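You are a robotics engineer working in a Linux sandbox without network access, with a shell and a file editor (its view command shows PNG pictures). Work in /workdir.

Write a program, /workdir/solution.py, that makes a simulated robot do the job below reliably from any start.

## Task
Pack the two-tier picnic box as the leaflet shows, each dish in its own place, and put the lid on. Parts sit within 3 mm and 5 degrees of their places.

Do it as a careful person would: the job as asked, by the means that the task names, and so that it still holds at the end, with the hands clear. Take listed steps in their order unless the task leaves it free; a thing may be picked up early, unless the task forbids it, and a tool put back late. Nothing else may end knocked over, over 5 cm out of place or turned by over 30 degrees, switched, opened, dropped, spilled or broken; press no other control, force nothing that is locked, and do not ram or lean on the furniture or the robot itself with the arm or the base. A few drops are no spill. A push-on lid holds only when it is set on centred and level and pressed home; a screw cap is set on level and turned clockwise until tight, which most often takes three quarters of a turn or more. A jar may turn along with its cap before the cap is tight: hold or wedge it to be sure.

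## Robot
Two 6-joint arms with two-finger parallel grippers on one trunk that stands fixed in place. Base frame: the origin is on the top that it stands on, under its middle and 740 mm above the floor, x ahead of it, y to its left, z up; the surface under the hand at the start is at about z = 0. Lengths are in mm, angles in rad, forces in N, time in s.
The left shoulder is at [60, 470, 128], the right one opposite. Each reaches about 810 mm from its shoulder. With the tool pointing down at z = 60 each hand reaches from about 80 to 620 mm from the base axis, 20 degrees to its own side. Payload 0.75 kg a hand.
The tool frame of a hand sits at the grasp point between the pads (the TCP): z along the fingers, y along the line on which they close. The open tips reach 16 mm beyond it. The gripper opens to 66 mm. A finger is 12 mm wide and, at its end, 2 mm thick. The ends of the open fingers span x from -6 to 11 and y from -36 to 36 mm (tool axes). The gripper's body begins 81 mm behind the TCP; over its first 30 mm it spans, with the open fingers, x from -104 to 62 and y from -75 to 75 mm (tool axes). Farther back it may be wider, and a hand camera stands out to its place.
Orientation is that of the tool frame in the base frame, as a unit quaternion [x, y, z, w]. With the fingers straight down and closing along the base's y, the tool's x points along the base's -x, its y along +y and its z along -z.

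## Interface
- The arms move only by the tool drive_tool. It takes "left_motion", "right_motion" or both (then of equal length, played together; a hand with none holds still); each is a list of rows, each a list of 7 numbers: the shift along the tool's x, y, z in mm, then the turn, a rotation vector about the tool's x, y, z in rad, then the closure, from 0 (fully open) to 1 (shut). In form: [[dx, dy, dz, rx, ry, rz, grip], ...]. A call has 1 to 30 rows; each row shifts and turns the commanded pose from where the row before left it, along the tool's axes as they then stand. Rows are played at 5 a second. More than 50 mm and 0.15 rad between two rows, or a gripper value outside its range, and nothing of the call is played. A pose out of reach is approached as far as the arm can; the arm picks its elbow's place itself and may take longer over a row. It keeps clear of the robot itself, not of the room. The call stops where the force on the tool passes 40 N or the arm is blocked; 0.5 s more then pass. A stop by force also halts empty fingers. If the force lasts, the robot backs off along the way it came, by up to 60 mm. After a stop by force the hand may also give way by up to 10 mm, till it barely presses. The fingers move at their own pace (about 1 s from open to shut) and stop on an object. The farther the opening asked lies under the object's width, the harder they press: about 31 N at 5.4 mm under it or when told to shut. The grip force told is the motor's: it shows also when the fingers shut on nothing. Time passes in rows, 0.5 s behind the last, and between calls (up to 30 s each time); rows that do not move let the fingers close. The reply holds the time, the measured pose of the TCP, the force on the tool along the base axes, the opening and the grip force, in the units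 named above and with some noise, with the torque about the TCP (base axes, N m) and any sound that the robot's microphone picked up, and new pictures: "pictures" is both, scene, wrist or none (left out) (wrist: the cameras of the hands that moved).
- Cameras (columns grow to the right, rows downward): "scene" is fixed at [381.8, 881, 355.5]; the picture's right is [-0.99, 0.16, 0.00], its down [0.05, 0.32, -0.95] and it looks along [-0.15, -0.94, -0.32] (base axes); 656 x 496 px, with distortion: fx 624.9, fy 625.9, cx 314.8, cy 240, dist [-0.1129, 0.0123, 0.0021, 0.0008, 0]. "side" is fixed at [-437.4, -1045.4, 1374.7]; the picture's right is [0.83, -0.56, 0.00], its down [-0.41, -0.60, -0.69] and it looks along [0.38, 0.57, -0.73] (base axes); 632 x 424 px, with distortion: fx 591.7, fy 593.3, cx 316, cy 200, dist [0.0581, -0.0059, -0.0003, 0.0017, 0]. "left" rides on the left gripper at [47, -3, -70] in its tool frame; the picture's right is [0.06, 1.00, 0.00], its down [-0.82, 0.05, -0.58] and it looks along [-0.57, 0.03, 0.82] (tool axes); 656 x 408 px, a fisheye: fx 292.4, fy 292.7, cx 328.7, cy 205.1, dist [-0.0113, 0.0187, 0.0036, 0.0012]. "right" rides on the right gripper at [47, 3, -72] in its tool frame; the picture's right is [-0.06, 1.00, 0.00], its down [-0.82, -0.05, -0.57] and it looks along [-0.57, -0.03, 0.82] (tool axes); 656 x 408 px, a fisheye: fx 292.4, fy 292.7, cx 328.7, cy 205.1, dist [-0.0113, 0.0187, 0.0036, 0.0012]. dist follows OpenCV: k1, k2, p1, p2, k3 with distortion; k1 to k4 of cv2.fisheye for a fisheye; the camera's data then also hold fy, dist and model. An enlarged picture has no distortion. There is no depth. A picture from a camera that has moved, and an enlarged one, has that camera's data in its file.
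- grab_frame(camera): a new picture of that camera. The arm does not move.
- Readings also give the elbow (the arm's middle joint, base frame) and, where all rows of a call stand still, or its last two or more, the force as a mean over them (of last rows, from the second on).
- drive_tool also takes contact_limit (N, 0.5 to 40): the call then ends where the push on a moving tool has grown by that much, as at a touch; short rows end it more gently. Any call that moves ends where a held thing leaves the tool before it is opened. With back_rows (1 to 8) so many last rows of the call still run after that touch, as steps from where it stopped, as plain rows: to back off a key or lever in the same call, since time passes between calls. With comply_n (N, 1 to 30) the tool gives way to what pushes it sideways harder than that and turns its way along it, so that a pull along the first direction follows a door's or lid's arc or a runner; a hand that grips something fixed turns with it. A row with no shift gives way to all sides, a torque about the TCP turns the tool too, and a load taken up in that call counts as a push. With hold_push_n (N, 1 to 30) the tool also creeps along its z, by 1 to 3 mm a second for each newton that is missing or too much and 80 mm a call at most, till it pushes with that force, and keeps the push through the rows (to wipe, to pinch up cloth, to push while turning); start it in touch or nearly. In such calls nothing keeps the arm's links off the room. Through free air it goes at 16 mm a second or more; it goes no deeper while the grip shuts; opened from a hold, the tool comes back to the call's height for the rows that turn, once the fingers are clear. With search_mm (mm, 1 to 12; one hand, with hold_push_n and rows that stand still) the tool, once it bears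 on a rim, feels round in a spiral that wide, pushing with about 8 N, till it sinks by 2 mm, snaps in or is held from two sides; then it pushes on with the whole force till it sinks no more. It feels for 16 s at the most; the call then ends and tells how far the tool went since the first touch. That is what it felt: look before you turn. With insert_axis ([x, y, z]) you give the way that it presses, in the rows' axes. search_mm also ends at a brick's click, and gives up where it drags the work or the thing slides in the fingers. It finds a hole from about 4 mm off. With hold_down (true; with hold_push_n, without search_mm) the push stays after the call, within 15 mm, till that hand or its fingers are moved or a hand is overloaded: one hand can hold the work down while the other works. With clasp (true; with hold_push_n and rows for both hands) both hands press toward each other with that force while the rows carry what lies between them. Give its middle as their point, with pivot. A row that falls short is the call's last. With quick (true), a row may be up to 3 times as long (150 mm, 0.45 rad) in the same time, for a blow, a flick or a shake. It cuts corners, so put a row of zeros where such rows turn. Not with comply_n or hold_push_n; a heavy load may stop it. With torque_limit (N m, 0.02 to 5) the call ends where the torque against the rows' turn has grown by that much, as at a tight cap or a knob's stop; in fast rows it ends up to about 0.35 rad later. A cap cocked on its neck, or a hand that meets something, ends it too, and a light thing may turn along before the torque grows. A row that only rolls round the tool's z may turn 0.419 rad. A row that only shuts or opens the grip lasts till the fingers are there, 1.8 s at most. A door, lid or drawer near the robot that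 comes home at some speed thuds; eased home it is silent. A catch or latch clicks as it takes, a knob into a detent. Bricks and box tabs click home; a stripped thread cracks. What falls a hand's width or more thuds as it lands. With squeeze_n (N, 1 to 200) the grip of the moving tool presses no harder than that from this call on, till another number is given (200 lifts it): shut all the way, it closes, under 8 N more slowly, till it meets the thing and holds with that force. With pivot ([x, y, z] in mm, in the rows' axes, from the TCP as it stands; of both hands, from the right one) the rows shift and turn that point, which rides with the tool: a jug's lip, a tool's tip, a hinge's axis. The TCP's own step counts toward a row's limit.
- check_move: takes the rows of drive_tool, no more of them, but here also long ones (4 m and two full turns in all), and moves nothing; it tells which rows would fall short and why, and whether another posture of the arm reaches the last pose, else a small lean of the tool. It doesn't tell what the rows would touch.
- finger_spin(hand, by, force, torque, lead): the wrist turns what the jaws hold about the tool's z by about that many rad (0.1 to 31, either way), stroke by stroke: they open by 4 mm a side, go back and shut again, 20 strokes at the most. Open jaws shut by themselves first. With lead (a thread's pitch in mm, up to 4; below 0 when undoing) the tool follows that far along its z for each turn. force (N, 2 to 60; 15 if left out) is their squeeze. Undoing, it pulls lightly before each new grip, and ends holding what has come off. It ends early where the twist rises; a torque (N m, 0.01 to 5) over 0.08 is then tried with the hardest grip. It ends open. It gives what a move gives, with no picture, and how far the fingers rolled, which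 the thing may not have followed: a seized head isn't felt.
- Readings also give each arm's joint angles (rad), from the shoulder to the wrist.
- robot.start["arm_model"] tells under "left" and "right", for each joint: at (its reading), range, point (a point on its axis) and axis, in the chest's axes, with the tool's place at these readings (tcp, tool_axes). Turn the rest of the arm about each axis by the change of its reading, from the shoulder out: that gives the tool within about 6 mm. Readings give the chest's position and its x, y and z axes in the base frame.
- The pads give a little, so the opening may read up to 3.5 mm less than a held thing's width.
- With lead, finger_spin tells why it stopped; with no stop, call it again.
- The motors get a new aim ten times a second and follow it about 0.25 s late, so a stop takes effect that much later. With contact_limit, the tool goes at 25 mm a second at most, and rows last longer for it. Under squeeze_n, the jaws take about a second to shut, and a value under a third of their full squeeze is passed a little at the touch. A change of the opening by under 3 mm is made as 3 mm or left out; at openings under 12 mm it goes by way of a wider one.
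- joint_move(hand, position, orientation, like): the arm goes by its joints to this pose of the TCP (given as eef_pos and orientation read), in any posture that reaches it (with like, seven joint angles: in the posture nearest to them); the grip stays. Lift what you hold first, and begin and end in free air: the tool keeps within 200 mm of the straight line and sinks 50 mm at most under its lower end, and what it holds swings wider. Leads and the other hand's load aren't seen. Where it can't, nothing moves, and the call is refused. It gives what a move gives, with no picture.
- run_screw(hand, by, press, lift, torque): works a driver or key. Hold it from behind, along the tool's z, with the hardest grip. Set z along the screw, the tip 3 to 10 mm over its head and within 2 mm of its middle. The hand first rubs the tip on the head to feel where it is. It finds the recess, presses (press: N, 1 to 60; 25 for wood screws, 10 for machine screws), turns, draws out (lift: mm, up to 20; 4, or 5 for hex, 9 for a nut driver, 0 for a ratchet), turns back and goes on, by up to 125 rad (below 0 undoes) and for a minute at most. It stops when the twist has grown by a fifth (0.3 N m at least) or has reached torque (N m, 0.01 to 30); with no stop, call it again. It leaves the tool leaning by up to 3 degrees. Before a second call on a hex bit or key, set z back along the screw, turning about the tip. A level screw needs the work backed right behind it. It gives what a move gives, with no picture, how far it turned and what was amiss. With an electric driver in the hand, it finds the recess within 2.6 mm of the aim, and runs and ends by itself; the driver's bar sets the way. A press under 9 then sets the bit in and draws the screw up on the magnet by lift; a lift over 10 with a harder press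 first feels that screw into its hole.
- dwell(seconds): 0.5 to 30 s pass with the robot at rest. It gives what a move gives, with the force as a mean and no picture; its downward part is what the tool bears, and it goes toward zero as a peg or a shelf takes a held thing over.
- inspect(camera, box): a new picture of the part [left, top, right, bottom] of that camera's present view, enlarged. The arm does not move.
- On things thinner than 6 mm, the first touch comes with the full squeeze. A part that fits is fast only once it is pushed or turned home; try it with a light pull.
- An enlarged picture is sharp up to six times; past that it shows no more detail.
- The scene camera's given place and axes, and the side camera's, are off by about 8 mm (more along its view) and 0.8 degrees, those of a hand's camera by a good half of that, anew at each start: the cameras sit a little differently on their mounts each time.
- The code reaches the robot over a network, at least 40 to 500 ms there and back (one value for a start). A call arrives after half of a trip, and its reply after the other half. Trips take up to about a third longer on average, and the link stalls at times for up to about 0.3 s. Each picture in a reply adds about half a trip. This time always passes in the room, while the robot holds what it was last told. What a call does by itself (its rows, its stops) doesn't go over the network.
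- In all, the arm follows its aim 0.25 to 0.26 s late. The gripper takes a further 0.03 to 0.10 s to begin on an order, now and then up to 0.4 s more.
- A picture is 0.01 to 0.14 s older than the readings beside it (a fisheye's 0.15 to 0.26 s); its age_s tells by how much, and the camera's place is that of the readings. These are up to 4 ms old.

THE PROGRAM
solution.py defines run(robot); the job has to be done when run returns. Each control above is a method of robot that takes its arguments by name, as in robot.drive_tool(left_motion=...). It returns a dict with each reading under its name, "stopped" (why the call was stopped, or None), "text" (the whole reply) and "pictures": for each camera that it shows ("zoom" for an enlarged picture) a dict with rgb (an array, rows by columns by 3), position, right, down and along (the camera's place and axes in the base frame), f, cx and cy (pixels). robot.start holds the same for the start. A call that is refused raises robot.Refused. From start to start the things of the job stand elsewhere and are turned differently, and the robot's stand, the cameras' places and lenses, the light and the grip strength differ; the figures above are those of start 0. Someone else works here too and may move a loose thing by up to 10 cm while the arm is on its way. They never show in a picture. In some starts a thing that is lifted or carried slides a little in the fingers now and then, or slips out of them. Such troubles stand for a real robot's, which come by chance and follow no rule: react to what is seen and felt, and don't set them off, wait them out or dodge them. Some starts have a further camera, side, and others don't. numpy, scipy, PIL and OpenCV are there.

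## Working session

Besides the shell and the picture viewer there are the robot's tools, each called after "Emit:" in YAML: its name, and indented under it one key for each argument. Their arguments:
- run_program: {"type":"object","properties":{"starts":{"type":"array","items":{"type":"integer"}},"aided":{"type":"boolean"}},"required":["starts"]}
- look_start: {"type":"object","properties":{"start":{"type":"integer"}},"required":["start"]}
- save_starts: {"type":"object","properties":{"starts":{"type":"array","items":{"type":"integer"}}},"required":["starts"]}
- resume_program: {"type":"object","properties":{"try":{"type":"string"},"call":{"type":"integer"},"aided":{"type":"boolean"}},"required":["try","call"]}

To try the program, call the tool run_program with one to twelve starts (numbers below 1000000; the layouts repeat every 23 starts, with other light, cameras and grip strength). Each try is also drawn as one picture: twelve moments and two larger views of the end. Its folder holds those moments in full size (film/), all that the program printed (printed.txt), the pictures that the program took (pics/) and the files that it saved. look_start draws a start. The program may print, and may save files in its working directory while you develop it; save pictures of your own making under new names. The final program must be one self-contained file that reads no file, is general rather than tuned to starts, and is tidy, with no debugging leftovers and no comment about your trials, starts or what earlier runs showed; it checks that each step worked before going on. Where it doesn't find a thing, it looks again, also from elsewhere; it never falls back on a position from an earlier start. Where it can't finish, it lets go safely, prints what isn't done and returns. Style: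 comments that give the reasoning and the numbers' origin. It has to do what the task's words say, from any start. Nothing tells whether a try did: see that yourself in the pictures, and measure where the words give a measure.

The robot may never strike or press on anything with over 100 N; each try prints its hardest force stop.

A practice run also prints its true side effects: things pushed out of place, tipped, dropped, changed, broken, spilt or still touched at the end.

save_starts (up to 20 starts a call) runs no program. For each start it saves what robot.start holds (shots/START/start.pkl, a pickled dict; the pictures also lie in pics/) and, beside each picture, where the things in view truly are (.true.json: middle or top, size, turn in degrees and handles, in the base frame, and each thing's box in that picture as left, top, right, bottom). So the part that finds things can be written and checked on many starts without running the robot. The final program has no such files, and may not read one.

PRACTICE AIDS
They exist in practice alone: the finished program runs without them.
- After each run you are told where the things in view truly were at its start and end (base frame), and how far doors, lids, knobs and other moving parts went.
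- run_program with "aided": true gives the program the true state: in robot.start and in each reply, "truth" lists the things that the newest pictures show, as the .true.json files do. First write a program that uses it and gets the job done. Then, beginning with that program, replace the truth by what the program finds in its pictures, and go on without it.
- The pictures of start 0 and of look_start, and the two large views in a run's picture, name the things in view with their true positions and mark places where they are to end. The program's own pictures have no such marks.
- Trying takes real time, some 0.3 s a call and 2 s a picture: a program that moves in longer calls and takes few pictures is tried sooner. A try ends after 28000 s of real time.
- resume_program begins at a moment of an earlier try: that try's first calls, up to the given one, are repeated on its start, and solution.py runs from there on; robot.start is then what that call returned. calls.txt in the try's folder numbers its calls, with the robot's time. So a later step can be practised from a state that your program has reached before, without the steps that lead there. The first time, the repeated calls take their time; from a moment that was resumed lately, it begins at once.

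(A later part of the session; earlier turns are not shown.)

```bash
cd /workdir && cat src/70_plan* src/80_pack*
```

```text
# ---------------------------------------------------------------------------
# Choosing a grasp
# ---------------------------------------------------------------------------

# The robot's mast and the arms' feet, as columns in the base frame.
FOOT_PLATE = 115    # the radius of the plate on which an arm stands, a finger's breadth over the table
ROBOT_BODY = [(0, 0, 0, 0, 58, 45)] + [
    (60, side * 470, 0, 0, radius, top) for side in (-1, 1) for radius, top in ((FOOT_PLATE, 32), (75, 190))]
# The leaflet stands this far behind the box's middle and leans back by this much.
LEAFLET_BEHIND, LEAFLET_LEAN, LEAFLET_HALF_WIDTH = 150, 25 * DEG, 260


def hand_points(opening):
    """Points that outline the fingers and the gripper's body, in the tool's frame."""
    heights = np.r_[np.arange(16, -30, -2.5), np.arange(-30, -61, -6)]
    low, high, thick = (np.interp(-heights, -FINGER_SECTIONS[:, 0], FINGER_SECTIONS[:, k]) for k in (1, 2, 3))
    finger = [np.stack([x, side * (opening / 2 + y), heights], 1)
              for side in (-1, 1) for x in (low, (low + high) / 2, high) for y in (0 * thick, thick)]
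    rail = [(x, y, -70) for x in (-25, 25) for y in np.linspace(-80, 80, 9)]
    body = [(x, y, z) for y in (-25, 0, 25)
            for x, z in ((45, -200), (50, -155), (62, -110), (62, -70), (-104, -81), (-125, -105), (-125, -155))]
    return np.vstack([*finger, rail, body])


def gaps_to(points, T, body):
    """How far these points are from the columns of a body that stands at T."""
    x, y, z = np.moveaxis(apply(inv(T), points), -1, 0)
    gaps = []
    for cx, cy, half_x, half_y, radius, top in body:
        dx, dy, dz = np.abs(x - cx) - half_x, np.abs(y - cy) - half_y, z - top
        beside = np.hypot(np.maximum(dx, 0), np.maximum(dy, 0)) + np.minimum(np.maximum(dx, dy), 0) - radius
        gaps.append(np.hypot(np.maximum(beside, 0), np.maximum(dz, 0)) + np.minimum(np.maximum(beside, dz), 0))
    return np.min(gaps, 0)


@dataclass
class Site:
    """Where a thing is taken from or put, and what stands round it as (kind, pose)."""
    pose: np.ndarray
    around: list
    lift: float         # how far the thing has to rise there to be clear of all that
    leaflet_x: float

    def clearances(self, tools, opening):
        """For each pose of the tool, the least gap to anything but the thing itself, and whether it will do.

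        All obstacles are upright, so the way straight down to there is no tighter.
        """
        points = np.array([apply(T, hand_points(opening)) for T in tools])
        leaflet = ((self.leaflet_x - points[..., 0]) * np.cos(LEAFLET_LEAN) + points[..., 2] * np.sin(LEAFLET_LEAN)
                   - 10)    # its place is known no better than this
        gaps = [np.maximum(leaflet, np.abs(points[..., 1]) - LEAFLET_HALF_WIDTH),
                gaps_to(points, np.eye(4), ROBOT_BODY)]
        near = [(kind, gaps_to(points, T, kind.body)) for kind, T in self.around
                if apart(T, self.pose) < kind.radius + 200]
        # If need be, a finger wedges in beside a dish and pushes that aside by a centimetre.
        firm = gaps + [gap + 10 * isinstance(kind, Dish) for kind, gap in near]
        return np.min(gaps + [gap for _, gap in near], (0, 2)), np.min(firm, (0, 2)) > -1

    def best_turn(self, arm, kind, grasp, wanted):
        """The cost, the thing's pose and the gap for the best way round to hold it here.

        wanted is the gap that counts as comfortable.
        """
        poses = [self.pose @ spin(turn) for turn in kind.turns]
        poses = [T for T in poses if abs(arm.roll(T @ grasp)) < 2.6
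                 and arm.stretch(shift(z=self.lift) @ T @ grasp) < REACH - 4]
        if not poses:
            return np.inf, None, None
        tools = [T @ grasp for T in poses]
        gaps, will_do = self.clearances(tools, kind.width)
        # A tight gap costs most; then a wrist rolled far, and an arm folded tight or stretched.
        costs = [12 * np.exp(-3 * gap / wanted) + (arm.roll(T) / 1.5) ** 2
                 + (max(260 - arm.stretch(T), 0) / 70) ** 2 + (max(arm.stretch(T) - 560, 0) / 30) ** 2
                 for T, gap in zip(tools, gaps)]
        for i in np.argsort(costs):
            if will_do[i] and arm.joints_for(tools[i]) is not None:
                return costs[i], poses[i], gaps[i]
        return np.inf, None, None


@dataclass
class Plan:
    cost: float
    grasp: np.ndarray       # the tool's pose in the thing's frame
    start: np.ndarray       # the thing's poses, turned so that the grasp suits them
    goal: np.ndarray
    openings: list          # of the fingers there
    lifts: list             # how far the thing has to rise there to be clear
    is_nudge: bool = False  # a dish that is nearly in its place is not lifted out


def plan_carry(arm, kind, start, goal):
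    """The grasp that leaves the fingers most room at both sites."""
    plans = []
    for spot in kind.spots:
        for lean in kind.leans:
            for depth in kind.depths:
                # The pads' middle line meets the spot halfway down the part that they hold.
                tips = shift(spot[0] + np.tan(lean) * abs(depth) / 2, spot[1], kind.top - depth)
                grasp = tips @ hand(0, lean) @ shift(-PAD_X, 0, -FINGER_SECTIONS[0, 0])
                costs, poses, gaps = zip(goal.best_turn(arm, kind, grasp, 6), start.best_turn(arm, kind, grasp, 12))
                if np.isfinite(sum(costs)):
                    # The fingers open by half of the room that they have.
                    openings = [kind.width + np.clip(gap, 4 if gap > -1 else 0, 18) for gap in gaps[::-1]]
                    # An upright, deep grasp near the thing's middle holds it best.
                    cost = sum(costs) + (lean / 0.35) ** 2 + 0.2 * (max(kind.depths) - depth) + 0.04 * abs(spot[0])
                    plans.append(Plan(cost, grasp, *poses[::-1], openings, [start.lift, goal.lift]))
                    plans[-1].dbg = (spot[0], round(lean / DEG), depth, np.round(gaps, 1))  #D
    for plan in sorted(plans, key=lambda plan: plan.cost):
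        if not arm.meets_body(plan.start @ plan.grasp):
            return plan
    raise Trouble(f"the {arm.side} arm has no grasp that takes it to its place")

# ---------------------------------------------------------------------------
# Packing
# ---------------------------------------------------------------------------

BOX_AHEAD = (340, 0)    # about where the bottom tier stands, in front of the robot
# Where the hand cameras hover to survey the table, for each arm. The first
# ones cover where the things usually wait; the others are for looking again.
SURVEY = {"right": [(185, 0), (135, -280), (290, -340), (370, -260), (300, -470), (240, -140), (90, -110), (420, -380)],
          "left": [(360, 290), (150, 260), (240, 140), (410, 190), (350, 450), (70, 200)]}
# Heading (toward the other arm), distance, dip and lean of the views of a spot. The first is from
# straight above, with the fingers out of the way; the others are for looking again.
SURVEY_VIEWS = [(0, 340, 90, -15), (50, 270, 75, -5), (-30, 270, 70, 0)]
# Further to the right in the box than this, the left arm cannot get its fingers down.
LEFT_ARM_UP_TO = 40
# The hand's leans while it rolls a barrel: as far either way as keeps its body off the table.
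ROLLING_LEANS = np.linspace(-25, 45, 7) * DEG
UPRIGHT = np.cos(25 * DEG)      # a divider that leans further than this has fallen
# How far a dish may be seen from its place, in mm, at the first and at the last try. Of the 3 mm
# allowed, the cameras' error takes up to 1; packing may be lenient in the end, since a check follows.
WHEN_PACKING, WHEN_CHECKING, ANYWHERE_NEAR = (1.5, 4), (2, 2.7), (5, 12)


class Packer:
    """What is known of the table, and the steps of the job."""

    def __init__(self, robot):
        self.arms = self.left, self.right = Arm(robot, "left"), Arm(robot, "right")
        self.kinds = {self.left: [BARREL, ROLL, LID],
                      self.right: [LONG_GOLD, SHORT_GOLD, GREEN, POTATO, CARROT, BLACK_BEAN, GREEN_BEAN, RED]}
        self.tier, self.box = BLACK, flat(*BOX_AHEAD, 0, -np.pi / 2)     # the top tier and its pose
        self.first_box = self.box       # where the bottom tier stood before it was touched
        self.packed = []    # (kind, pose in the top tier's frame)
        self.loose = []     # (kind, pose), as last seen
        self.stock = []     # the same, as first seen
        self.grasps = 0
        self.top = BLACK.top
        self.to_pack = [kind for kinds in self.kinds.values() for kind in kinds for _ in range(kind.number)]

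    def other(self, arm):
        return self.left if arm is self.right else self.right

    @property
    def rim(self):
        return self.box[2, 3] + self.tier.top

    @property
    def safe_height(self):
        """Where an empty hand clears everything, by 25 mm."""
        return max(self.top, RED.top) + 16 + 25

    def in_box(self, T):
        return np.all(np.abs(apply(inv(self.box), T[:3, 3])[:2]) < np.array(INNER) / 2)

    def park_pose(self, arm):
        return shift(230, arm.sign * 400, 280) @ hand(0)

    def park(self, arm):
        if apart(arm.tool, self.park_pose(arm)) > 40:
            arm.travel(self.park_pose(arm), self.safe_height)

    # -- looking --------------------------------------------------------------

    def calibrate(self):
        """Find the bottom tier and, by it, the errors of both arms."""
        for arm in self.arms:
            arm.synchronise(self.park_pose(arm))
        for _ in range(3):
            sightings = []
            for arm in self.arms:
                sightings += sight_tier(arm, self.box)
                self.park(arm)
            # Four views leave an arm's twelve errors doubly determined.
            while all(sum(each is arm for each, *_ in sightings) >= 4 for arm in self.arms):
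                box, errors, disagreement = solve_calibration(self.arms, sightings)
                note("calibrated", twist(box)[[0, 1, 5]], len(sightings), round(disagreement.max(), 1))  #D
                if disagreement.max() < 4:
                    self.box = self.first_box = box
                    for arm in self.arms:
                        arm.offsets, arm.mount = errors[arm]
                    return
                del sightings[disagreement.argmax()]
            if sightings:
                self.box = levelled(sightings[-1][2].pose, 0)
        raise Trouble("the black tier is not to be seen well enough")

    def take_stock(self):
        """Note where the things wait; each is an obstacle while another is taken."""
        for arm in self.arms:
            self.look_for(arm, self.kinds[arm])
        self.stock = list(self.loose)
        for kind, T in self.loose: note("  seen", kind.name, against_truth(self, kind, T))  #D

    def look_for(self, arm, kinds, first=()):
        """Survey the table, beginning with the given spots, until no thing of these kinds is missing."""
        for sight, spot in [*product(SURVEY_VIEWS, first), *product(SURVEY_VIEWS, SURVEY[arm.side])]:
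            if any(map(self.missing, kinds)):
                with suppress(Trouble):     # some views are out of reach
                    self.survey(arm, kinds, spot, sight)

    def hover(self, arm, spot, heading, distance, dip, lean):
        """A view of the table round a spot."""
        self.park(self.other(arm))
        T = aim_camera((*spot, 0), -arm.sign * heading * DEG, distance, dip * DEG, lean * DEG)
        arm.travel(arm.within_reach(raised(T, self.safe_height)), self.safe_height)
        if np.all(arm.gains == 1):
            arm.gains = arm.look().grey_gains()
        return arm.look()

    def survey(self, arm, kinds, spot, sight):
        """Note the things of these kinds that show on the table round a spot."""
        view = self.hover(arm, spot, *sight)
        view.cover(apply(self.box, self.tier.corners()))
        for kind in filter(self.missing, kinds):
            if kind is SHORT_GOLD and self.missing(LONG_GOLD):
                continue    # a part of the long divider would pass for it
            fits = find(view, kind, kind.level, np.add(spot, (30, 0)), 220, count=kind.number + 2)
            for found in sorted(fits, key=lambda found: -found.share):
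                if self.missing(kind) and all(apart(found.pose, T) > 30 for _, T in self.loose):
                    self.loose.append((kind, found.pose))

    def missing(self, kind):
        return self.to_pack.count(kind) > sum(k is kind for k, _ in self.loose)

    def forget(self, kind, T):
        self.loose = [(k, S) for k, S in self.loose if k is not kind or (kind.number > 1 and apart(S, T) > 25)]

    def remember(self, kind, T):
        self.forget(kind, T)
        self.loose.append((kind, T))

    def refit_box(self, view):
        """The top tier's pose as this view has it."""
        found = fit([view], self.tier.edges, self.box, (3, 3, 1, 0.004, 0.004, 0.02))
        note("    box", found.count, round(found.share, 2), off(self.box, found.pose))  #D
        if found.count < 20 or found.share < 0.5:
            raise Trouble(f"the {self.tier.name} is not where it was")
        return found.pose

    def sight(self, arm, kind, guess):
        """The pose of a thing that should be below the open hand, at about the guess."""
        view = arm.look()
        if self.in_box(guess) and not kind.is_cover:
            self.box = self.refit_box(view)
            self.tier.hide_in(view, self.box)
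        found = kind.locate(view, guess)
        if found is None:
            raise Trouble("it is not where it was")
        note("    sight", found.count, round(found.share, 2), against_truth(self, kind, found.pose))  #D
        return found.pose

    def look_into_box(self, arm):
        """A view of the box from above, in which it is found again even if someone has moved it."""
        self.park(self.other(arm))
        T = aim_camera((*self.box[:2, 3], self.rim), -arm.sign * 55 * DEG, 245, 65 * DEG, 6 * DEG)
        arm.travel(arm.within_reach(T), self.safe_height)
        view = arm.look()
        for found in find(view, self.tier, self.box[2, 3], self.box[:2, 3], 120, count=1):
            note("    box from above", found.count, round(found.share, 2), off(self.box, self.tier.like(found.pose, self.box)))  #D
            if apart(found.pose, self.box) > 20:
                self.first_box = self.tier.like(levelled(found.pose, 0), self.box)
            self.box = self.tier.like(found.pose, self.box)
        return view

    def is_stray(self, kind, T):
        """Whether a thing has room at T in the box; if not, walls or packed things have passed for it."""
        core = apply(T, kind.corners()[::2] * 0.6)
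        return (all(self.in_box(shift(*point)) for point in core)
                and all(gaps_to(core, self.box @ S, k.body).min() > 0 for k, S in self.packed))

    def seek(self, arm, kind, place, last):
        """The pose of an unpacked thing of this kind; last, if given, is where one was lost from sight."""
< truncated lines 287-536 >
...            if found.share > 0.75 and found.count > 70 and abs(found.pose[2, 2]) < UPRIGHT:
                    return kind.right_way_up(view, found.pose, last)
        return None

    def plan_pickup(self, kind, T):
        """An arm and its plan for holding a fallen divider out to the other hand, or None."""
        options = []
        for arm, heading in product(self.arms, (0, np.pi)):
            start = T if T[2, 1] * arm.sign > 0 else T @ spin(np.pi)
            grasp = kind.edge_grasp(arm.sign, heading)
            # The hands meet in a V, each slanting in from its own side, well over the box.
            meeting = pose((self.box[0, 3] - 50, 0, self.rim + 90), (arm.sign * np.pi / 4, 0, 0))
            site, tools = self.site(kind, start), [start @ grasp, meeting @ grasp]
            gaps, will_do = site.clearances(tools[:1], kind.width)
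            if will_do[0] and all(arm.joints_for(tool) is not None for tool in tools):
                cost = 12 * np.exp(-gaps[0] / 4) + sum((arm.roll(tool) / 1.5) ** 2 for tool in tools)
                opening = kind.width + np.clip(gaps[0], 8, 18)
                options.append((arm, Plan(cost, grasp, start, meeting, [opening], [site.lift])))
        note("    options", [(a.side, round(p.cost, 1)) for a, p in options])  #D
        options.sort(key=lambda option: option[1].cost)
        return next(((arm, plan) for arm, plan in options if not arm.meets_body(plan.start @ plan.grasp)), None)

    def hand_over(self, giver, kind, grasp):
        """Have the other hand take the divider that this one holds out."""
        arm, offered = self.other(giver), giver.tool @ giver.held
        try:
            arm.travel(offered @ shift(z=50) @ grasp, self.safe_height)
            found = kind.locate(arm.look(), offered)
            if found is None:
                raise Trouble("it does not lie in the fingers as it should")
            note("    offered", found.count, round(found.share, 2), off(offered, found.pose))  #D
            arm.grip(30)
            arm.move(found.pose @ grasp, pace=8)
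            arm.settle(found.pose @ grasp, 1.3, 1.6)
            arm.grip(0, kind.squeeze)
            if not arm.holds(kind):
                raise Trouble("the fingers did not close on it")
            arm.held, giver.held = inv(grasp), None
        finally:
            empty = arm if arm.held is None else giver
            empty.grip(66)
            empty.move(empty.within_reach(empty.tool @ shift(z=-50)))
            self.park(empty)

    def stand_up(self, kind, T, goal):
        """Take a fallen divider by its edges and pass it over; returns the arm that then holds it, and its plan."""
        fallen = Fallen(kind)
        option = self.plan_pickup(fallen, T)
        if option is None:
            # Drawn out lengthwise from between its neighbours, it has an end free.
            for way in (1, -1):
                if self.plan_pickup(fallen, T @ shift(x=40 * way)) is not None:
                    self.drag(fallen, apply(T, (-20 * way, 0, kind.top / 2)) + (0, 0, 2), 45 * way * T[:3, 0])
                    break
            raise Trouble("it lay where neither hand could take it")
        giver, pickup = option
        arm = self.other(giver)
        slot = next(S for k, S in self.stock if k is kind)      # where it goes back to if it does not go home
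        plan = plan_carry(arm, kind, self.site(kind, slot), self.site(kind, goal))
        self.park(arm)
        try:
            giver.travel(pickup.start @ pickup.grasp @ shift(z=-40), self.safe_height)
            pickup.start = self.sight(giver, fallen, pickup.start)
            self.take(giver, fallen, pickup)
            self.bring(giver, fallen, pickup.goal)
            self.hand_over(giver, kind, plan.grasp)
        except Trouble:
            self.back_off(giver, fallen, pickup)
            raise
        return arm, plan

    # -- parts that fit closely ---------------------------------------------------

    def post(self, eye, kind):
        """Set the idle hand's camera where it sees the box past the other hand, and measure the box.

        The camera then stays still, so its errors drop out of what it tells of a part against the box.
        """
        heading = -(110 if kind.is_cover else 45) * eye.sign
        # With this lean the box shows above the camera's own fingers.
        T = aim_camera((*self.box[:2, 3], self.rim + 10), heading * DEG, 330, 42 * DEG, 36 * DEG)
        if apart(eye.tool, T) > 20:
            eye.travel(T, self.safe_height)
        self.box = self.refit_box(self.close_view(eye))

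    def close_view(self, eye, above=70):
        """An enlarged picture of the box's rim and of what is up to so far above it."""
        corners = apply(self.box, self.tier.corners())[1::2]
        view = eye.look_closely(np.vstack([corners - (0, 0, 15), corners + (0, 0, above)]))
        self.other(eye).hide_in(view)
        return view

    def watch(self, arm, kind):
        """Have the other hand's camera tell how the part lies in the fingers; returns its pose."""
        guess = arm.tool @ arm.held
        view = self.close_view(self.other(arm), max(guess[2, 3] + kind.top + 15 - self.rim, 70))
        found = fit([view], kind.edges, guess, kind.play, slack=8)
        if found.share < 0.75:
            # It may have swung about the line on which the fingers close.
            swung = [arm.tool @ pose(turn=(0, swing * DEG, 0)) @ arm.held for swing in (-24, -16, -8, 8, 16, 24)]
            found = max([found] + [fit([view], kind.edges, T, kind.play, slack=8) for T in swung],
                        key=lambda found: found.count)
        note("    watch", found.count, round(found.share, 2), "vs guess", off(guess, found.pose), "in box", off(self.box, found.pose), against_truth(self, kind, found.pose))  #D
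        if found.count < 30 or found.share < 0.4 or kind.angle_between(found.pose, guess) > 14 * DEG:
            raise Trouble("it does not lie in the fingers as it should")
        arm.held = inv(arm.tool) @ found.pose
        return found.pose

    def aim(self, arm, kind, T, pace=4):
        """Move the held part to T, and correct that until all its corners are there."""
        self.put(arm, T, pace=pace)
        arm.settle(T @ inv(arm.held), 1.4, 2, apply(arm.held, kind.corners()[::2]))

    def enter_divider(self, arm, kind, place):
        """Lower the held divider into its slots; returns whether it went home."""
        at_rim = shift(z=self.tier.top - self.tier.floor) @ place
        self.bring(arm, kind, raised(self.box @ place, self.carry_height(kind)))
        self.post(self.other(arm), kind)
        self.watch(arm, kind)
        self.put(arm, shift(z=14) @ self.box @ at_rim, pace=10)
        self.watch(arm, kind)
        # It is only 1 mm shorter than the room for it. So its far end dips in
        # first, 4 mm short of the wall, and slides up to that; then the near end fits.
        at_rim, slope = self.box @ at_rim, pose(turn=(0, 12 / kind.length, 0))
        self.aim(arm, kind, at_rim @ shift(x=-4, z=10) @ slope)
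        self.aim(arm, kind, at_rim @ shift(x=-4, z=1) @ slope)
        self.put(arm, at_rim @ shift(x=1.2, z=1) @ slope, at_rim @ shift(x=1.2, z=-7), pace=1.5, free=False)
        if kind.highest_corner(self.watch(arm, kind), at_rim) > -2:
            return False
        # If an end rubs, it swings and wedges. Short strokes show that before much force builds up.
        for height in (28, 17, 7, -3):
            self.put(arm, shift(z=height) @ self.box @ place, pace=3, free=False)
            note("    down", off(self.box @ place, arm.tool @ arm.held), arm.reply[arm.side + "_wrist_force"])  #D
            if kind.highest_corner(arm.tool @ arm.held, self.box @ place) > height + 6.5:
                return False
        if kind is SHORT_GOLD:
            # The empty tier is light and has given way to the dividers; it is drawn back.
            self.aim(arm, kind, self.first_box @ place)
        return True

    def enter_cover(self, arm, kind, place):
        """Lower the red tier or the lid into the rim below; returns whether it went home."""
        # It waits to one side while the box is measured, since it hides the rim afterwards.
        self.bring(arm, kind, shift(y=arm.sign * 140) @ raised(self.box @ place, self.carry_height(kind)))
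        self.post(self.other(arm), kind)
        goal = self.box @ place
        for T in raised(goal, self.carry_height(kind)), shift(z=FOOT + 12) @ goal:
            self.put(arm, T, pace=20)
            self.watch(arm, kind)
        # Its foot has a chamfer of 2 mm, which guides it from there.
        self.aim(arm, kind, shift(z=FOOT + 4) @ goal)
        for radius in (0, 1.5, 1.5):    # should a side stick on the chamfer, a small circle rubs it in
            circling = [spin(angle)[:3, 0] * radius for angle in np.arange(5) * 90 * DEG if radius]
            self.put(arm, *(shift(x, y, -3) @ goal for x, y, _ in circling + [(0, 0, 0)]), pace=2, free=False)
            note("    down", off(goal, arm.tool @ arm.held), arm.reply[arm.side + "_wrist_force"])  #D
            if kind.highest_corner(self.watch(arm, kind), goal) < FOOT - 2:
                return True
        return False

    def set_part(self, arm, kind, plan):
        """Seat the held divider, tier or lid; returns where it is seen to lie."""
        place = inv(self.box) @ plan.goal
        enter = self.enter_cover if kind.is_cover else self.enter_divider
        if not any(enter(arm, kind, place) for _ in range(5)):
            raise Trouble("it does not go home")
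        guess = arm.tool @ arm.held
        self.let_go(arm, kind.width + 10, 60)
        views, doubt = [self.close_view(self.other(arm))], kind.play
        if not kind.is_cover:
            # From the side alone its height cannot be told from its distance, so both
            # cameras look. Lengthwise the walls leave it no choice.
            views.append(arm.look())
            self.box = self.refit_box(views[0])
            views[1].pose = self.box @ inv(self.refit_box(views[1])) @ views[1].pose
            guess, doubt = self.box @ place, (0.05, 3, 4, 0.02, 0.04, 0.02)
        found = fit(views, kind.edges, guess, doubt)
        note("    seen", found.count, round(found.share, 2), off(self.box @ place, found.pose), against_truth(self, kind, found.pose))  #D
        if found.count < 30 or found.share < 0.4:
            raise Trouble("it is not where it was put")
        return found.pose

    # -- the job --------------------------------------------------------------------

    def is_home(self, kind, T, place, tolerance):
        """Whether a thing at T is in its place; the tolerance is that of a dish, in mm."""
        goal = self.box @ place
        if isinstance(kind, Dish):
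            return apart(T, goal) < tolerance and kind.angle_between(T, goal) < 3 * DEG
        # A part that has gone down cannot be off sideways: the box has given way instead.
        return apart(T, goal) < 4 and kind.highest_corner(T, goal) < 3

    def move_to_place(self, arm, kind, place, where, tolerances):
        """Take a thing to its place in the top tier's frame, trying again after any trouble."""
        last, aim = None, place
        for tolerance in np.linspace(*tolerances, 10):
            plan = None
            try:
                where = self.seek(arm, kind, place, last) if where is None else where
                if where[2, 2] < UPRIGHT:
                    arm, plan = self.stand_up(kind, where, self.box @ place)
                else:
                    arm, plan = self.approach(arm, kind, where, self.box @ aim)
                    if isinstance(kind, Dish) and self.is_home(kind, plan.start, place, tolerance):
                        return plan.start
                    self.take(arm, kind, plan)
                    self.forget(kind, plan.start)
                where = (self.set_dish if isinstance(kind, Dish) else self.set_part)(arm, kind, plan)
                note("  result", off(self.box @ place, kind.like(where, self.box @ place)))  #D
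                if self.is_home(kind, where, place, tolerance):
                    return where
                if isinstance(kind, Dish):
                    # About half of a miss comes again at the same place, so the next try aims off by that.
                    miss = (inv(self.box) @ where - aim)[:2, 3]
                    aim = shift(*np.clip(-0.5 * miss, -1, 1)) @ place
            except Trouble as trouble:
                print(f"{kind.name}: {trouble}")
                note("  TROUBLE", trouble)  #D
                last, where = where if plan is None else self.back_off(arm, kind, plan), None
        raise Trouble(f"the {kind.name} is not in its place")

    def placer(self, kind, place):
        """The arm that can set this thing in this place."""
        return self.left if kind in self.kinds[self.left] and place[0, 3] < LEFT_ARM_UP_TO else self.right

    def pack(self, kind, place):
        """Pack one thing."""
        TAG[0] = kind.name  #D
        arm, where = self.placer(kind, place), None
        if kind not in self.kinds[arm]:
            # The other arm fetches it and leaves it in the middle of its row, which is still empty.
            where = self.move_to_place(self.other(arm), kind, shift(x=-place[0, 3]) @ place, None, ANYWHERE_NEAR)
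        where = self.move_to_place(arm, kind, place, where, WHEN_PACKING)
        self.to_pack.remove(kind)
        self.packed.append((kind, place))
        if kind is RED:
            self.tier, self.packed = RED, []
            self.box = RED.like(levelled(where, BLACK.top - FOOT), self.box)
        self.top = max(self.top, where[2, 3] + kind.corners()[:, 2].max())
        save_state(self, f"{kind.name} {self.to_pack.count(kind)}")  #D

    def check_dish(self, kind, place):
        """Have the hand that would take a packed dish look at it closely, and put it right if need be."""
        arm, where = self.placer(kind, place), self.box @ place
        self.packed = [entry for entry in self.packed if entry[1] is not place]
        self.to_pack.append(kind)
        if kind is BARREL:
            where = self.move_to_place(arm, kind, place, where, ANYWHERE_NEAR)
            if self.tilt_of(arm, where) is not None:
                where = self.roll_upright(arm, where)
        self.move_to_place(arm, kind, place, where, WHEN_CHECKING)
        self.to_pack.remove(kind)
        self.packed.append((kind, place))

    def check_dishes(self):
        """Go over the dishes before they are covered, until a round leaves all of them untouched."""
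        TAG[0] = "check"  #D
        for _ in range(4):
            grasps = self.grasps
            for kind, place in [entry for entry in self.packed if isinstance(entry[0], Dish)]:
                self.check_dish(kind, place)
            if self.grasps == grasps:
                break
        save_state(self, f"checked {len(self.to_pack)}")  #D
```

```bash
cd /workdir && sed -n 168,430p src/80_pack.py; cat src/90_run.py
```

```text
        return (all(self.in_box(shift(*point)) for point in core)
                and all(gaps_to(core, self.box @ S, k.body).min() > 0 for k, S in self.packed))

    def seek(self, arm, kind, place, last):
        """The pose of an unpacked thing of this kind; last, if given, is where one was lost from sight."""
        if last is not None:
            self.forget(kind, last)
            if isinstance(kind, Divider) and (fallen := self.find_fallen(arm, Fallen(kind), last)) is not None:
                return fallen
            for eye in arm, self.other(arm):
                view = self.look_into_box(eye)
                level = self.box[2, 3] + max(place[2, 3], self.tier.floor)
                self.tier.hide_in(view, self.box)
                for found in find(view, kind, level, self.box[:2, 3], 90, count=8):
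                    if self.is_stray(kind, found.pose):
                        return found.pose
        self.look_for(arm, [kind], [] if last is None else [last[:2, 3] - (30, 0)])
        known = [T for k, T in self.loose if k is kind]
        if not known:
            raise Trouble("it is not to be seen")
        return min(known, key=lambda T: apart(T, self.box))

    # -- taking and leaving -----------------------------------------------------

    def site(self, kind, T):
        around = [(self.tier, self.box)] + [(k, self.box @ S) for k, S in self.packed]
        around += [(k, S) for k, S in self.loose if k is not kind or apart(S, T) > 25]
        lift = self.rim + 10 - T[2, 3] if self.in_box(T) else 40
        return Site(T, around, lift, self.first_box[0, 3] + LEAFLET_BEHIND)

    def choose(self, arm, kind, where, goal):
        """An arm and its plan for carrying a thing; the other arm steps in where this one cannot."""
        for each in arm, self.other(arm):
            with suppress(Trouble):
                return each, plan_carry(each, kind, self.site(kind, where), self.site(kind, goal))
        if isinstance(kind, Dish) and self.in_box(where):
            # It has dropped against a wall, and is drawn to where it has more room.
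            ways = np.array([spin(angle)[:3, 0] for angle in np.arange(0, 360, 15) * DEG])
            room = np.min([gaps_to(where[:3, 3] + 12 * ways, T, k.body) for k, T in self.site(kind, where).around], 0)
            self.drag(kind, where[:3, 3] + (0, 0, kind.top), 18 * ways[room.argmax()])
        raise Trouble("neither arm had a grasp that takes it to its place")

    def approach(self, arm, kind, where, goal):
        """Bring an open hand over a thing, looking again until it is where the hand expects it."""
        for _ in range(3):
            arm, plan = self.choose(arm, kind, where, goal)
            self.park(self.other(arm))
            if arm.closure:
                arm.grip(66)
            note("  plan", kind.name, arm.side[0].upper(), round(plan.cost, 1), plan.dbg, round(yaw_of(plan.start) / DEG), round(yaw_of(plan.goal) / DEG))  #D
            arm.travel(shift(z=plan.lifts[0]) @ plan.start @ plan.grasp, self.safe_height)
            where = self.sight(arm, kind, plan.start)
            if not self.in_box(where):
                self.forget(kind, plan.start)
                self.remember(kind, where)
            if apart(where, plan.start) < 6 and kind.angle_between(where, plan.start) < 6 * DEG:
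                plan.start = where
                if isinstance(kind, Dish) and apart(where, goal) < 5 and kind.angle_between(where, goal) < 10 * DEG:
                    plan.goal, plan.openings[1], plan.is_nudge = kind.like(goal, where), plan.openings[0], True
                return arm, plan
        raise Trouble("it does not stay put")

    def take(self, arm, kind, plan):
        """Grasp the thing below the hand and lift it clear."""
        grasp = plan.start @ plan.grasp
        self.grasps += 1
        arm.grip(plan.openings[0])
        arm.settle(shift(z=plan.lifts[0]) @ grasp, 1.6, 6)
        arm.move(grasp, pace=8)
        arm.settle(grasp, 1.3, 1.6)
        note("    at grasp", np.round(arm.miss(grasp), 2))  #D
        if max(arm.miss(grasp)) > 4:
            raise Trouble("the fingers met something on their way round it")
        arm.grip(0, kind.squeeze)
        note("    width", arm.width, arm.reply[arm.side + "_gripper_force"])  #D
        if not arm.holds(kind):
            raise Trouble("the fingers did not close on it")
        # The fingers centre the thing between them, but leave it as it stood otherwise.
        held = inv(arm.tool) @ plan.start
        held[1, 3] = inv(plan.grasp)[1, 3]
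        arm.held, plan.grasp = held, inv(held)
        # The lid may lie with a corner under the arm's plate; it is drawn out before it rises.
        foot = arm.points[0] * (1, 1, 0)
        under = FOOT_PLATE + 5 - gaps_to(foot, plan.start, kind.body)
        if kind is LID and under > 0:
            plan.start = shift(*(1.3 * under * unit(plan.start[:3, 3] - foot))) @ plan.start
            self.put(arm, shift(z=1) @ plan.start, pace=4, free=False)
        arm.move(shift(z=4 if plan.is_nudge else plan.lifts[0]) @ arm.tool, pace=8)

    def carry_height(self, kind):
        """Where a held thing clears everything, even if it has swung by 0.4 rad in the fingers."""
        return max(self.top, RED.top) + 6 + 0.4 * kind.corners()[:, 0].max()

    def bring(self, arm, kind, T):
        """Carry the held thing to the pose T, over everything in between."""
        below = arm.tool[2, 3] - (arm.tool @ arm.held)[2, 3]
        arm.travel(T @ inv(arm.held), self.carry_height(kind) + below, pace=25)

    def put(self, arm, *poses, **options):
        """Move the held thing along straight lines through these poses."""
        arm.move(*(T @ inv(arm.held) for T in poses), **options)

    def let_go(self, arm, opening, lift):
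        """Open the fingers, draw them straight up, and open them fully."""
        arm.grip(opening)
        arm.held = None
        arm.move(arm.within_reach(shift(z=lift) @ arm.tool), pace=8)
        arm.grip(66)

    def back_off(self, arm, kind, plan):
        """Free the hand after a trouble; returns where to look for the thing."""
        last = plan.start
        if arm.held is not None:
            try:
                if arm.still_holds(kind):
                    # The hand goes back to where it took it, which also undoes a swing.
                    arm.held = inv(plan.grasp)
                    self.bring(arm, kind, shift(z=plan.lifts[0]) @ plan.start)
                    self.aim(arm, kind, shift(z=plan.lifts[0]) @ plan.start)
                    self.put(arm, shift(z=-1.5) @ plan.start, pace=5, free=False)
            except Trouble:
                # There is no way back: it goes straight down, until a touch stops the arm.
                with suppress(Trouble):
                    if arm.still_holds(kind):
                        self.put(arm, levelled(arm.tool @ arm.held, 0), pace=5, free=False, contact_limit=6)
            last = arm.tool @ arm.held
        self.let_go(arm, max(arm.width + 2, min(plan.openings)), max(self.safe_height - arm.tool[2, 3], 0))
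        return last

    def drag(self, kind, spot, way):
        """Press the shut fingers lightly on a spot on a thing's top, and draw it along this way."""
        tips = hand(0) @ shift(-PAD_X, 0, -FINGER_SECTIONS[0, 0])
        options = [(*self.site(kind, shift(*spot)).best_turn(arm, SPOT, tips, 6), arm) for arm in self.arms]
        _, T, _, arm = min(options, key=lambda option: option[0])
        note("    drag", arm.side, spot.round(), way.round(), [np.round(o[0], 1) for o in options])  #D
        if T is None:
            return
        self.park(self.other(arm))
        self.grasps += 1
        try:
            arm.travel(shift(z=60) @ T @ tips, self.safe_height)
            arm.grip(0, Dish.squeeze)
            arm.move(shift(z=8) @ T @ tips, pace=8)
            arm.settle(shift(z=8) @ T @ tips, 1.3, 1.3)
            # The arm gives by about 1 mm a newton, so held back by 2.5 mm it does not dent soft food.
            for depth in np.arange(0, 14, 1.5):
                pressing = shift(z=-depth) @ T @ tips
                arm.move(pressing, pace=3, free=False)
                note("      press", depth, (arm.tool - pressing)[:3, 3])  #D
                if arm.tool[2, 3] - pressing[2, 3] > 2.5:
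                    break
            arm.move(shift(*way[:2]) @ pressing, pace=3, free=False)
            note("      dragged", (arm.tool - shift(*way[:2]) @ pressing)[:3, 3])  #D
        finally:
            arm.move(arm.within_reach(raised(arm.tool, self.safe_height)), pace=8)
            arm.grip(66)

    # -- dishes -----------------------------------------------------------------

    def set_dish(self, arm, kind, plan):
        """Set the held dish down; returns where it is seen to stand."""
        place, lift = inv(self.box) @ plan.goal, plan.lifts[1]
        if not plan.is_nudge:
            self.bring(arm, kind, shift(z=lift) @ plan.goal)
        if not arm.holds(kind):
            raise Trouble("it has left the fingers")
        view = arm.look()
        # The fingers hide nothing of what is between them.
        found = fit([view.uncovered()], kind.held_edges, arm.tool @ arm.held, kind.play)
        note("    in hand", found.count, round(found.share, 2), off(arm.tool @ arm.held, found.pose), against_truth(self, kind, found.pose))  #D
        arm.held = inv(arm.tool) @ found.pose
        if self.in_box(plan.goal):
            view.cover(apply(found.pose, kind.corners()))
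            self.box = self.refit_box(view)
        goal = self.box @ place @ inv(arm.held)
        if not plan.is_nudge:
            arm.settle(shift(z=lift) @ goal, 1.6, 5)
        arm.move(shift(z=3) @ goal, pace=6)
        arm.settle(shift(z=3) @ goal, 1, 2)
        arm.move(shift(z=-1.5) @ goal, pace=2, free=False)
        note("    down", off(self.box @ place, arm.tool @ arm.held))  #D
        self.let_go(arm, plan.openings[1], lift)
        return self.sight(arm, kind, self.box @ place)

    # -- a barrel that has fallen on its side -------------------------------------

    def tilt_of(self, arm, T):
        """How the barrel at T is tilted, as a rotation vector in the base frame, or None if it stands straight.

        It looks alike from all four sides, but only its underside is flat; on the others it rests askew.
        """
        T = BARREL.like(T, spin(-arm.sign * 30 * DEG))
        end_on = aim_camera(apply(T, (0, 0, BARREL.axis)), yaw_of(T), 200, 52 * DEG)
        arm.travel(arm.within_reach(end_on), self.safe_height)
        view, found = arm.look_closely(apply(T, BARREL.corners())), Fit(T, 0, 0, None)
        for slack in (5, 2):
            found = fit([view], BARREL.band_edges, found.pose, (20, 20, 0.7, 0.3, 0.1, 0.3), slack)
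        note("    tilt", found.count, round(found.share, 2), off(T, found.pose), against_truth(self, BARREL, found.pose))  #D
        tilt = np.cross((0, 0, 1), found.pose[:3, 2])
        # Upright it reads about 1 degree, otherwise 7 or more.
        return tilt if found.share > 0.7 and np.linalg.norm(tilt) > 4.5 * DEG else None

    def rolling_spot(self, arm):
        """A barrel's pose on the emptied tray, or where the red tier stood, in which this arm can roll it."""
        def room(T):
            tools = [T @ BARREL.end_grasp(lean) for lean in ROLLING_LEANS[::3]]
            postures = [arm.joints_for(tool) for tool in tools]
            # The wrist has to stay bent: through the straight it would flip round.
            if any(q is None or q[4] < 0.4 for q in postures):
                return -np.inf
            return min(self.site(BARREL, T).clearances(tools, 66)[0].min(), 25) - 10 * np.ptp(postures, 0).max()

        vacated = [T[:3, 3] for kind, T in self.stock if kind in (BARREL, ROLL, RED) and kind in self.kinds[arm]]
        middle = np.mean(vacated, 0) if vacated else (BOX_AHEAD[0], arm.sign * 280, 0)
        return max((flat(*middle, turn) for turn in np.arange(0, 360, 10) * DEG), key=room)

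    def roll_barrel(self, arm, T, leans):
        """Take the barrel at T by its ends, and turn it with the hand's lean, past the corner on which it tips."""
        tools = [T @ BARREL.end_grasp(lean) for lean in leans]
        with suppress(Trouble):     # the look that follows tells how it went
            arm.travel(shift(z=50) @ tools[0], self.safe_height)
            arm.move(tools[0], pace=8)
            arm.settle(tools[0], 1.3, 1.6)
            arm.grip(0, BARREL.squeeze)
            note("    ends", arm.width, np.round(arm.miss(tools[0]), 1))  #D
            arm.move(*(shift(z=7) @ tool for tool in tools), pace=15)
            arm.move(tools[-1], pace=3, free=False)
        self.let_go(arm, 66, 50)

    def roll_upright(self, arm, where):
        """Take a barrel out and roll it, side by side, onto its underside; returns where it then lies."""
        spot, way = self.rolling_spot(arm), 0
        for _ in range(7):
            where = self.move_to_place(arm, BARREL, inv(self.box) @ spot, where, ANYWHERE_NEAR)
            tilt = self.tilt_of(arm, where)
            if tilt is None:
                return where
            # It leans toward the shorter way round. Keeping to one way gets there in any case.
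            way = way or (1 if tilt @ spot[:3, 0] > 0 else -1)
            self.roll_barrel(arm, BARREL.like(where, spot), ROLLING_LEANS[::way])
        raise Trouble("a rice barrel does not come to lie on its underside")

    # -- a divider that has fallen on its face -------------------------------------

    def find_fallen(self, arm, kind, last):
        """Its pose near where it was lost, on the table, the rack or the box; None if it does not lie there."""
        for sight in SURVEY_VIEWS[:2]:
            wide, fits = self.hover(arm, last[:2, 3] - (30, 0), *sight), []
            for guesses in filter(None, (kind.guesses(wide, height, last[:2, 3]) for height in (12, self.rim - 10))):
                # Enlarged, its known outline tells its height and its slope as well.
                view = arm.look_closely(apply(guesses[0], 1.15 * kind.corners()))
                fits += [(fit([view], kind.edges, T, (10, 6, 10, 0.15, 0.1, 0.1), slack=6), view) for T in guesses]
            note("    fallen?", [(f.count, round(f.share, 2), apply(f.pose, (0, 0, 19)).round(), round(f.pose[2, 2], 1)) for f, _ in fits])  #D
            for found, view in sorted(fits, key=lambda each: -each[0].count):
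                if found.share > 0.75 and found.count > 70 and abs(found.pose[2, 2]) < UPRIGHT:
                    return kind.right_way_up(view, found.pose, last)
        return None

    def plan_pickup(self, kind, T):
        """An arm and its plan for holding a fallen divider out to the other hand, or None."""
        options = []
        for arm, heading in product(self.arms, (0, np.pi)):
            start = T if T[2, 1] * arm.sign > 0 else T @ spin(np.pi)


# The leaflet's steps: each tier's contents and what then covers them. A thing has its
# x, y and turn in its tier's frame, in which x runs to the robot's right and y away from it.
LEAFLET = [([(LONG_GOLD, 0, 0, 0), (SHORT_GOLD, 0, 0, 90), (POTATO, -47.5, 37.5, 0), (CARROT, 47.5, 37.5, 0),
             (BLACK_BEAN, -47.5, -37.5, 0), (GREEN_BEAN, 47.5, -37.5, 0)], RED),
           ([(GREEN, 0, 0, 0), (BARREL, 58, -37.5, 90), (BARREL, 0, -37.5, 90), (BARREL, -58, -37.5, 90),
             (ROLL, 66, 37.5, 0), (ROLL, 22, 37.5, 0), (ROLL, -22, 37.5, 0), (ROLL, -66, 37.5, 0)], LID)]


def run(robot):
    packer = Packer(robot)
    packer.start0 = robot.start; PACKER[:] = [packer]  #D
    try:
        packer.calibrate()
        packer.take_stock()
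        save_state(packer, "ready")  #D
        for contents, cover in LEAFLET:
            for kind, x, y, turn in contents:
                packer.pack(kind, flat(x, y, packer.tier.floor, turn * DEG))
            packer.check_dishes()
            packer.pack(cover, shift(z=packer.tier.top - FOOT))
        print("The box is packed and its lid is on.")
    except Trouble as trouble:
        print(f"Not done: {trouble}. Still to pack: {', '.join(kind.name for kind in packer.to_pack)}.")
    for arm in packer.arms:
        with suppress(Trouble):
            packer.park(arm)
```

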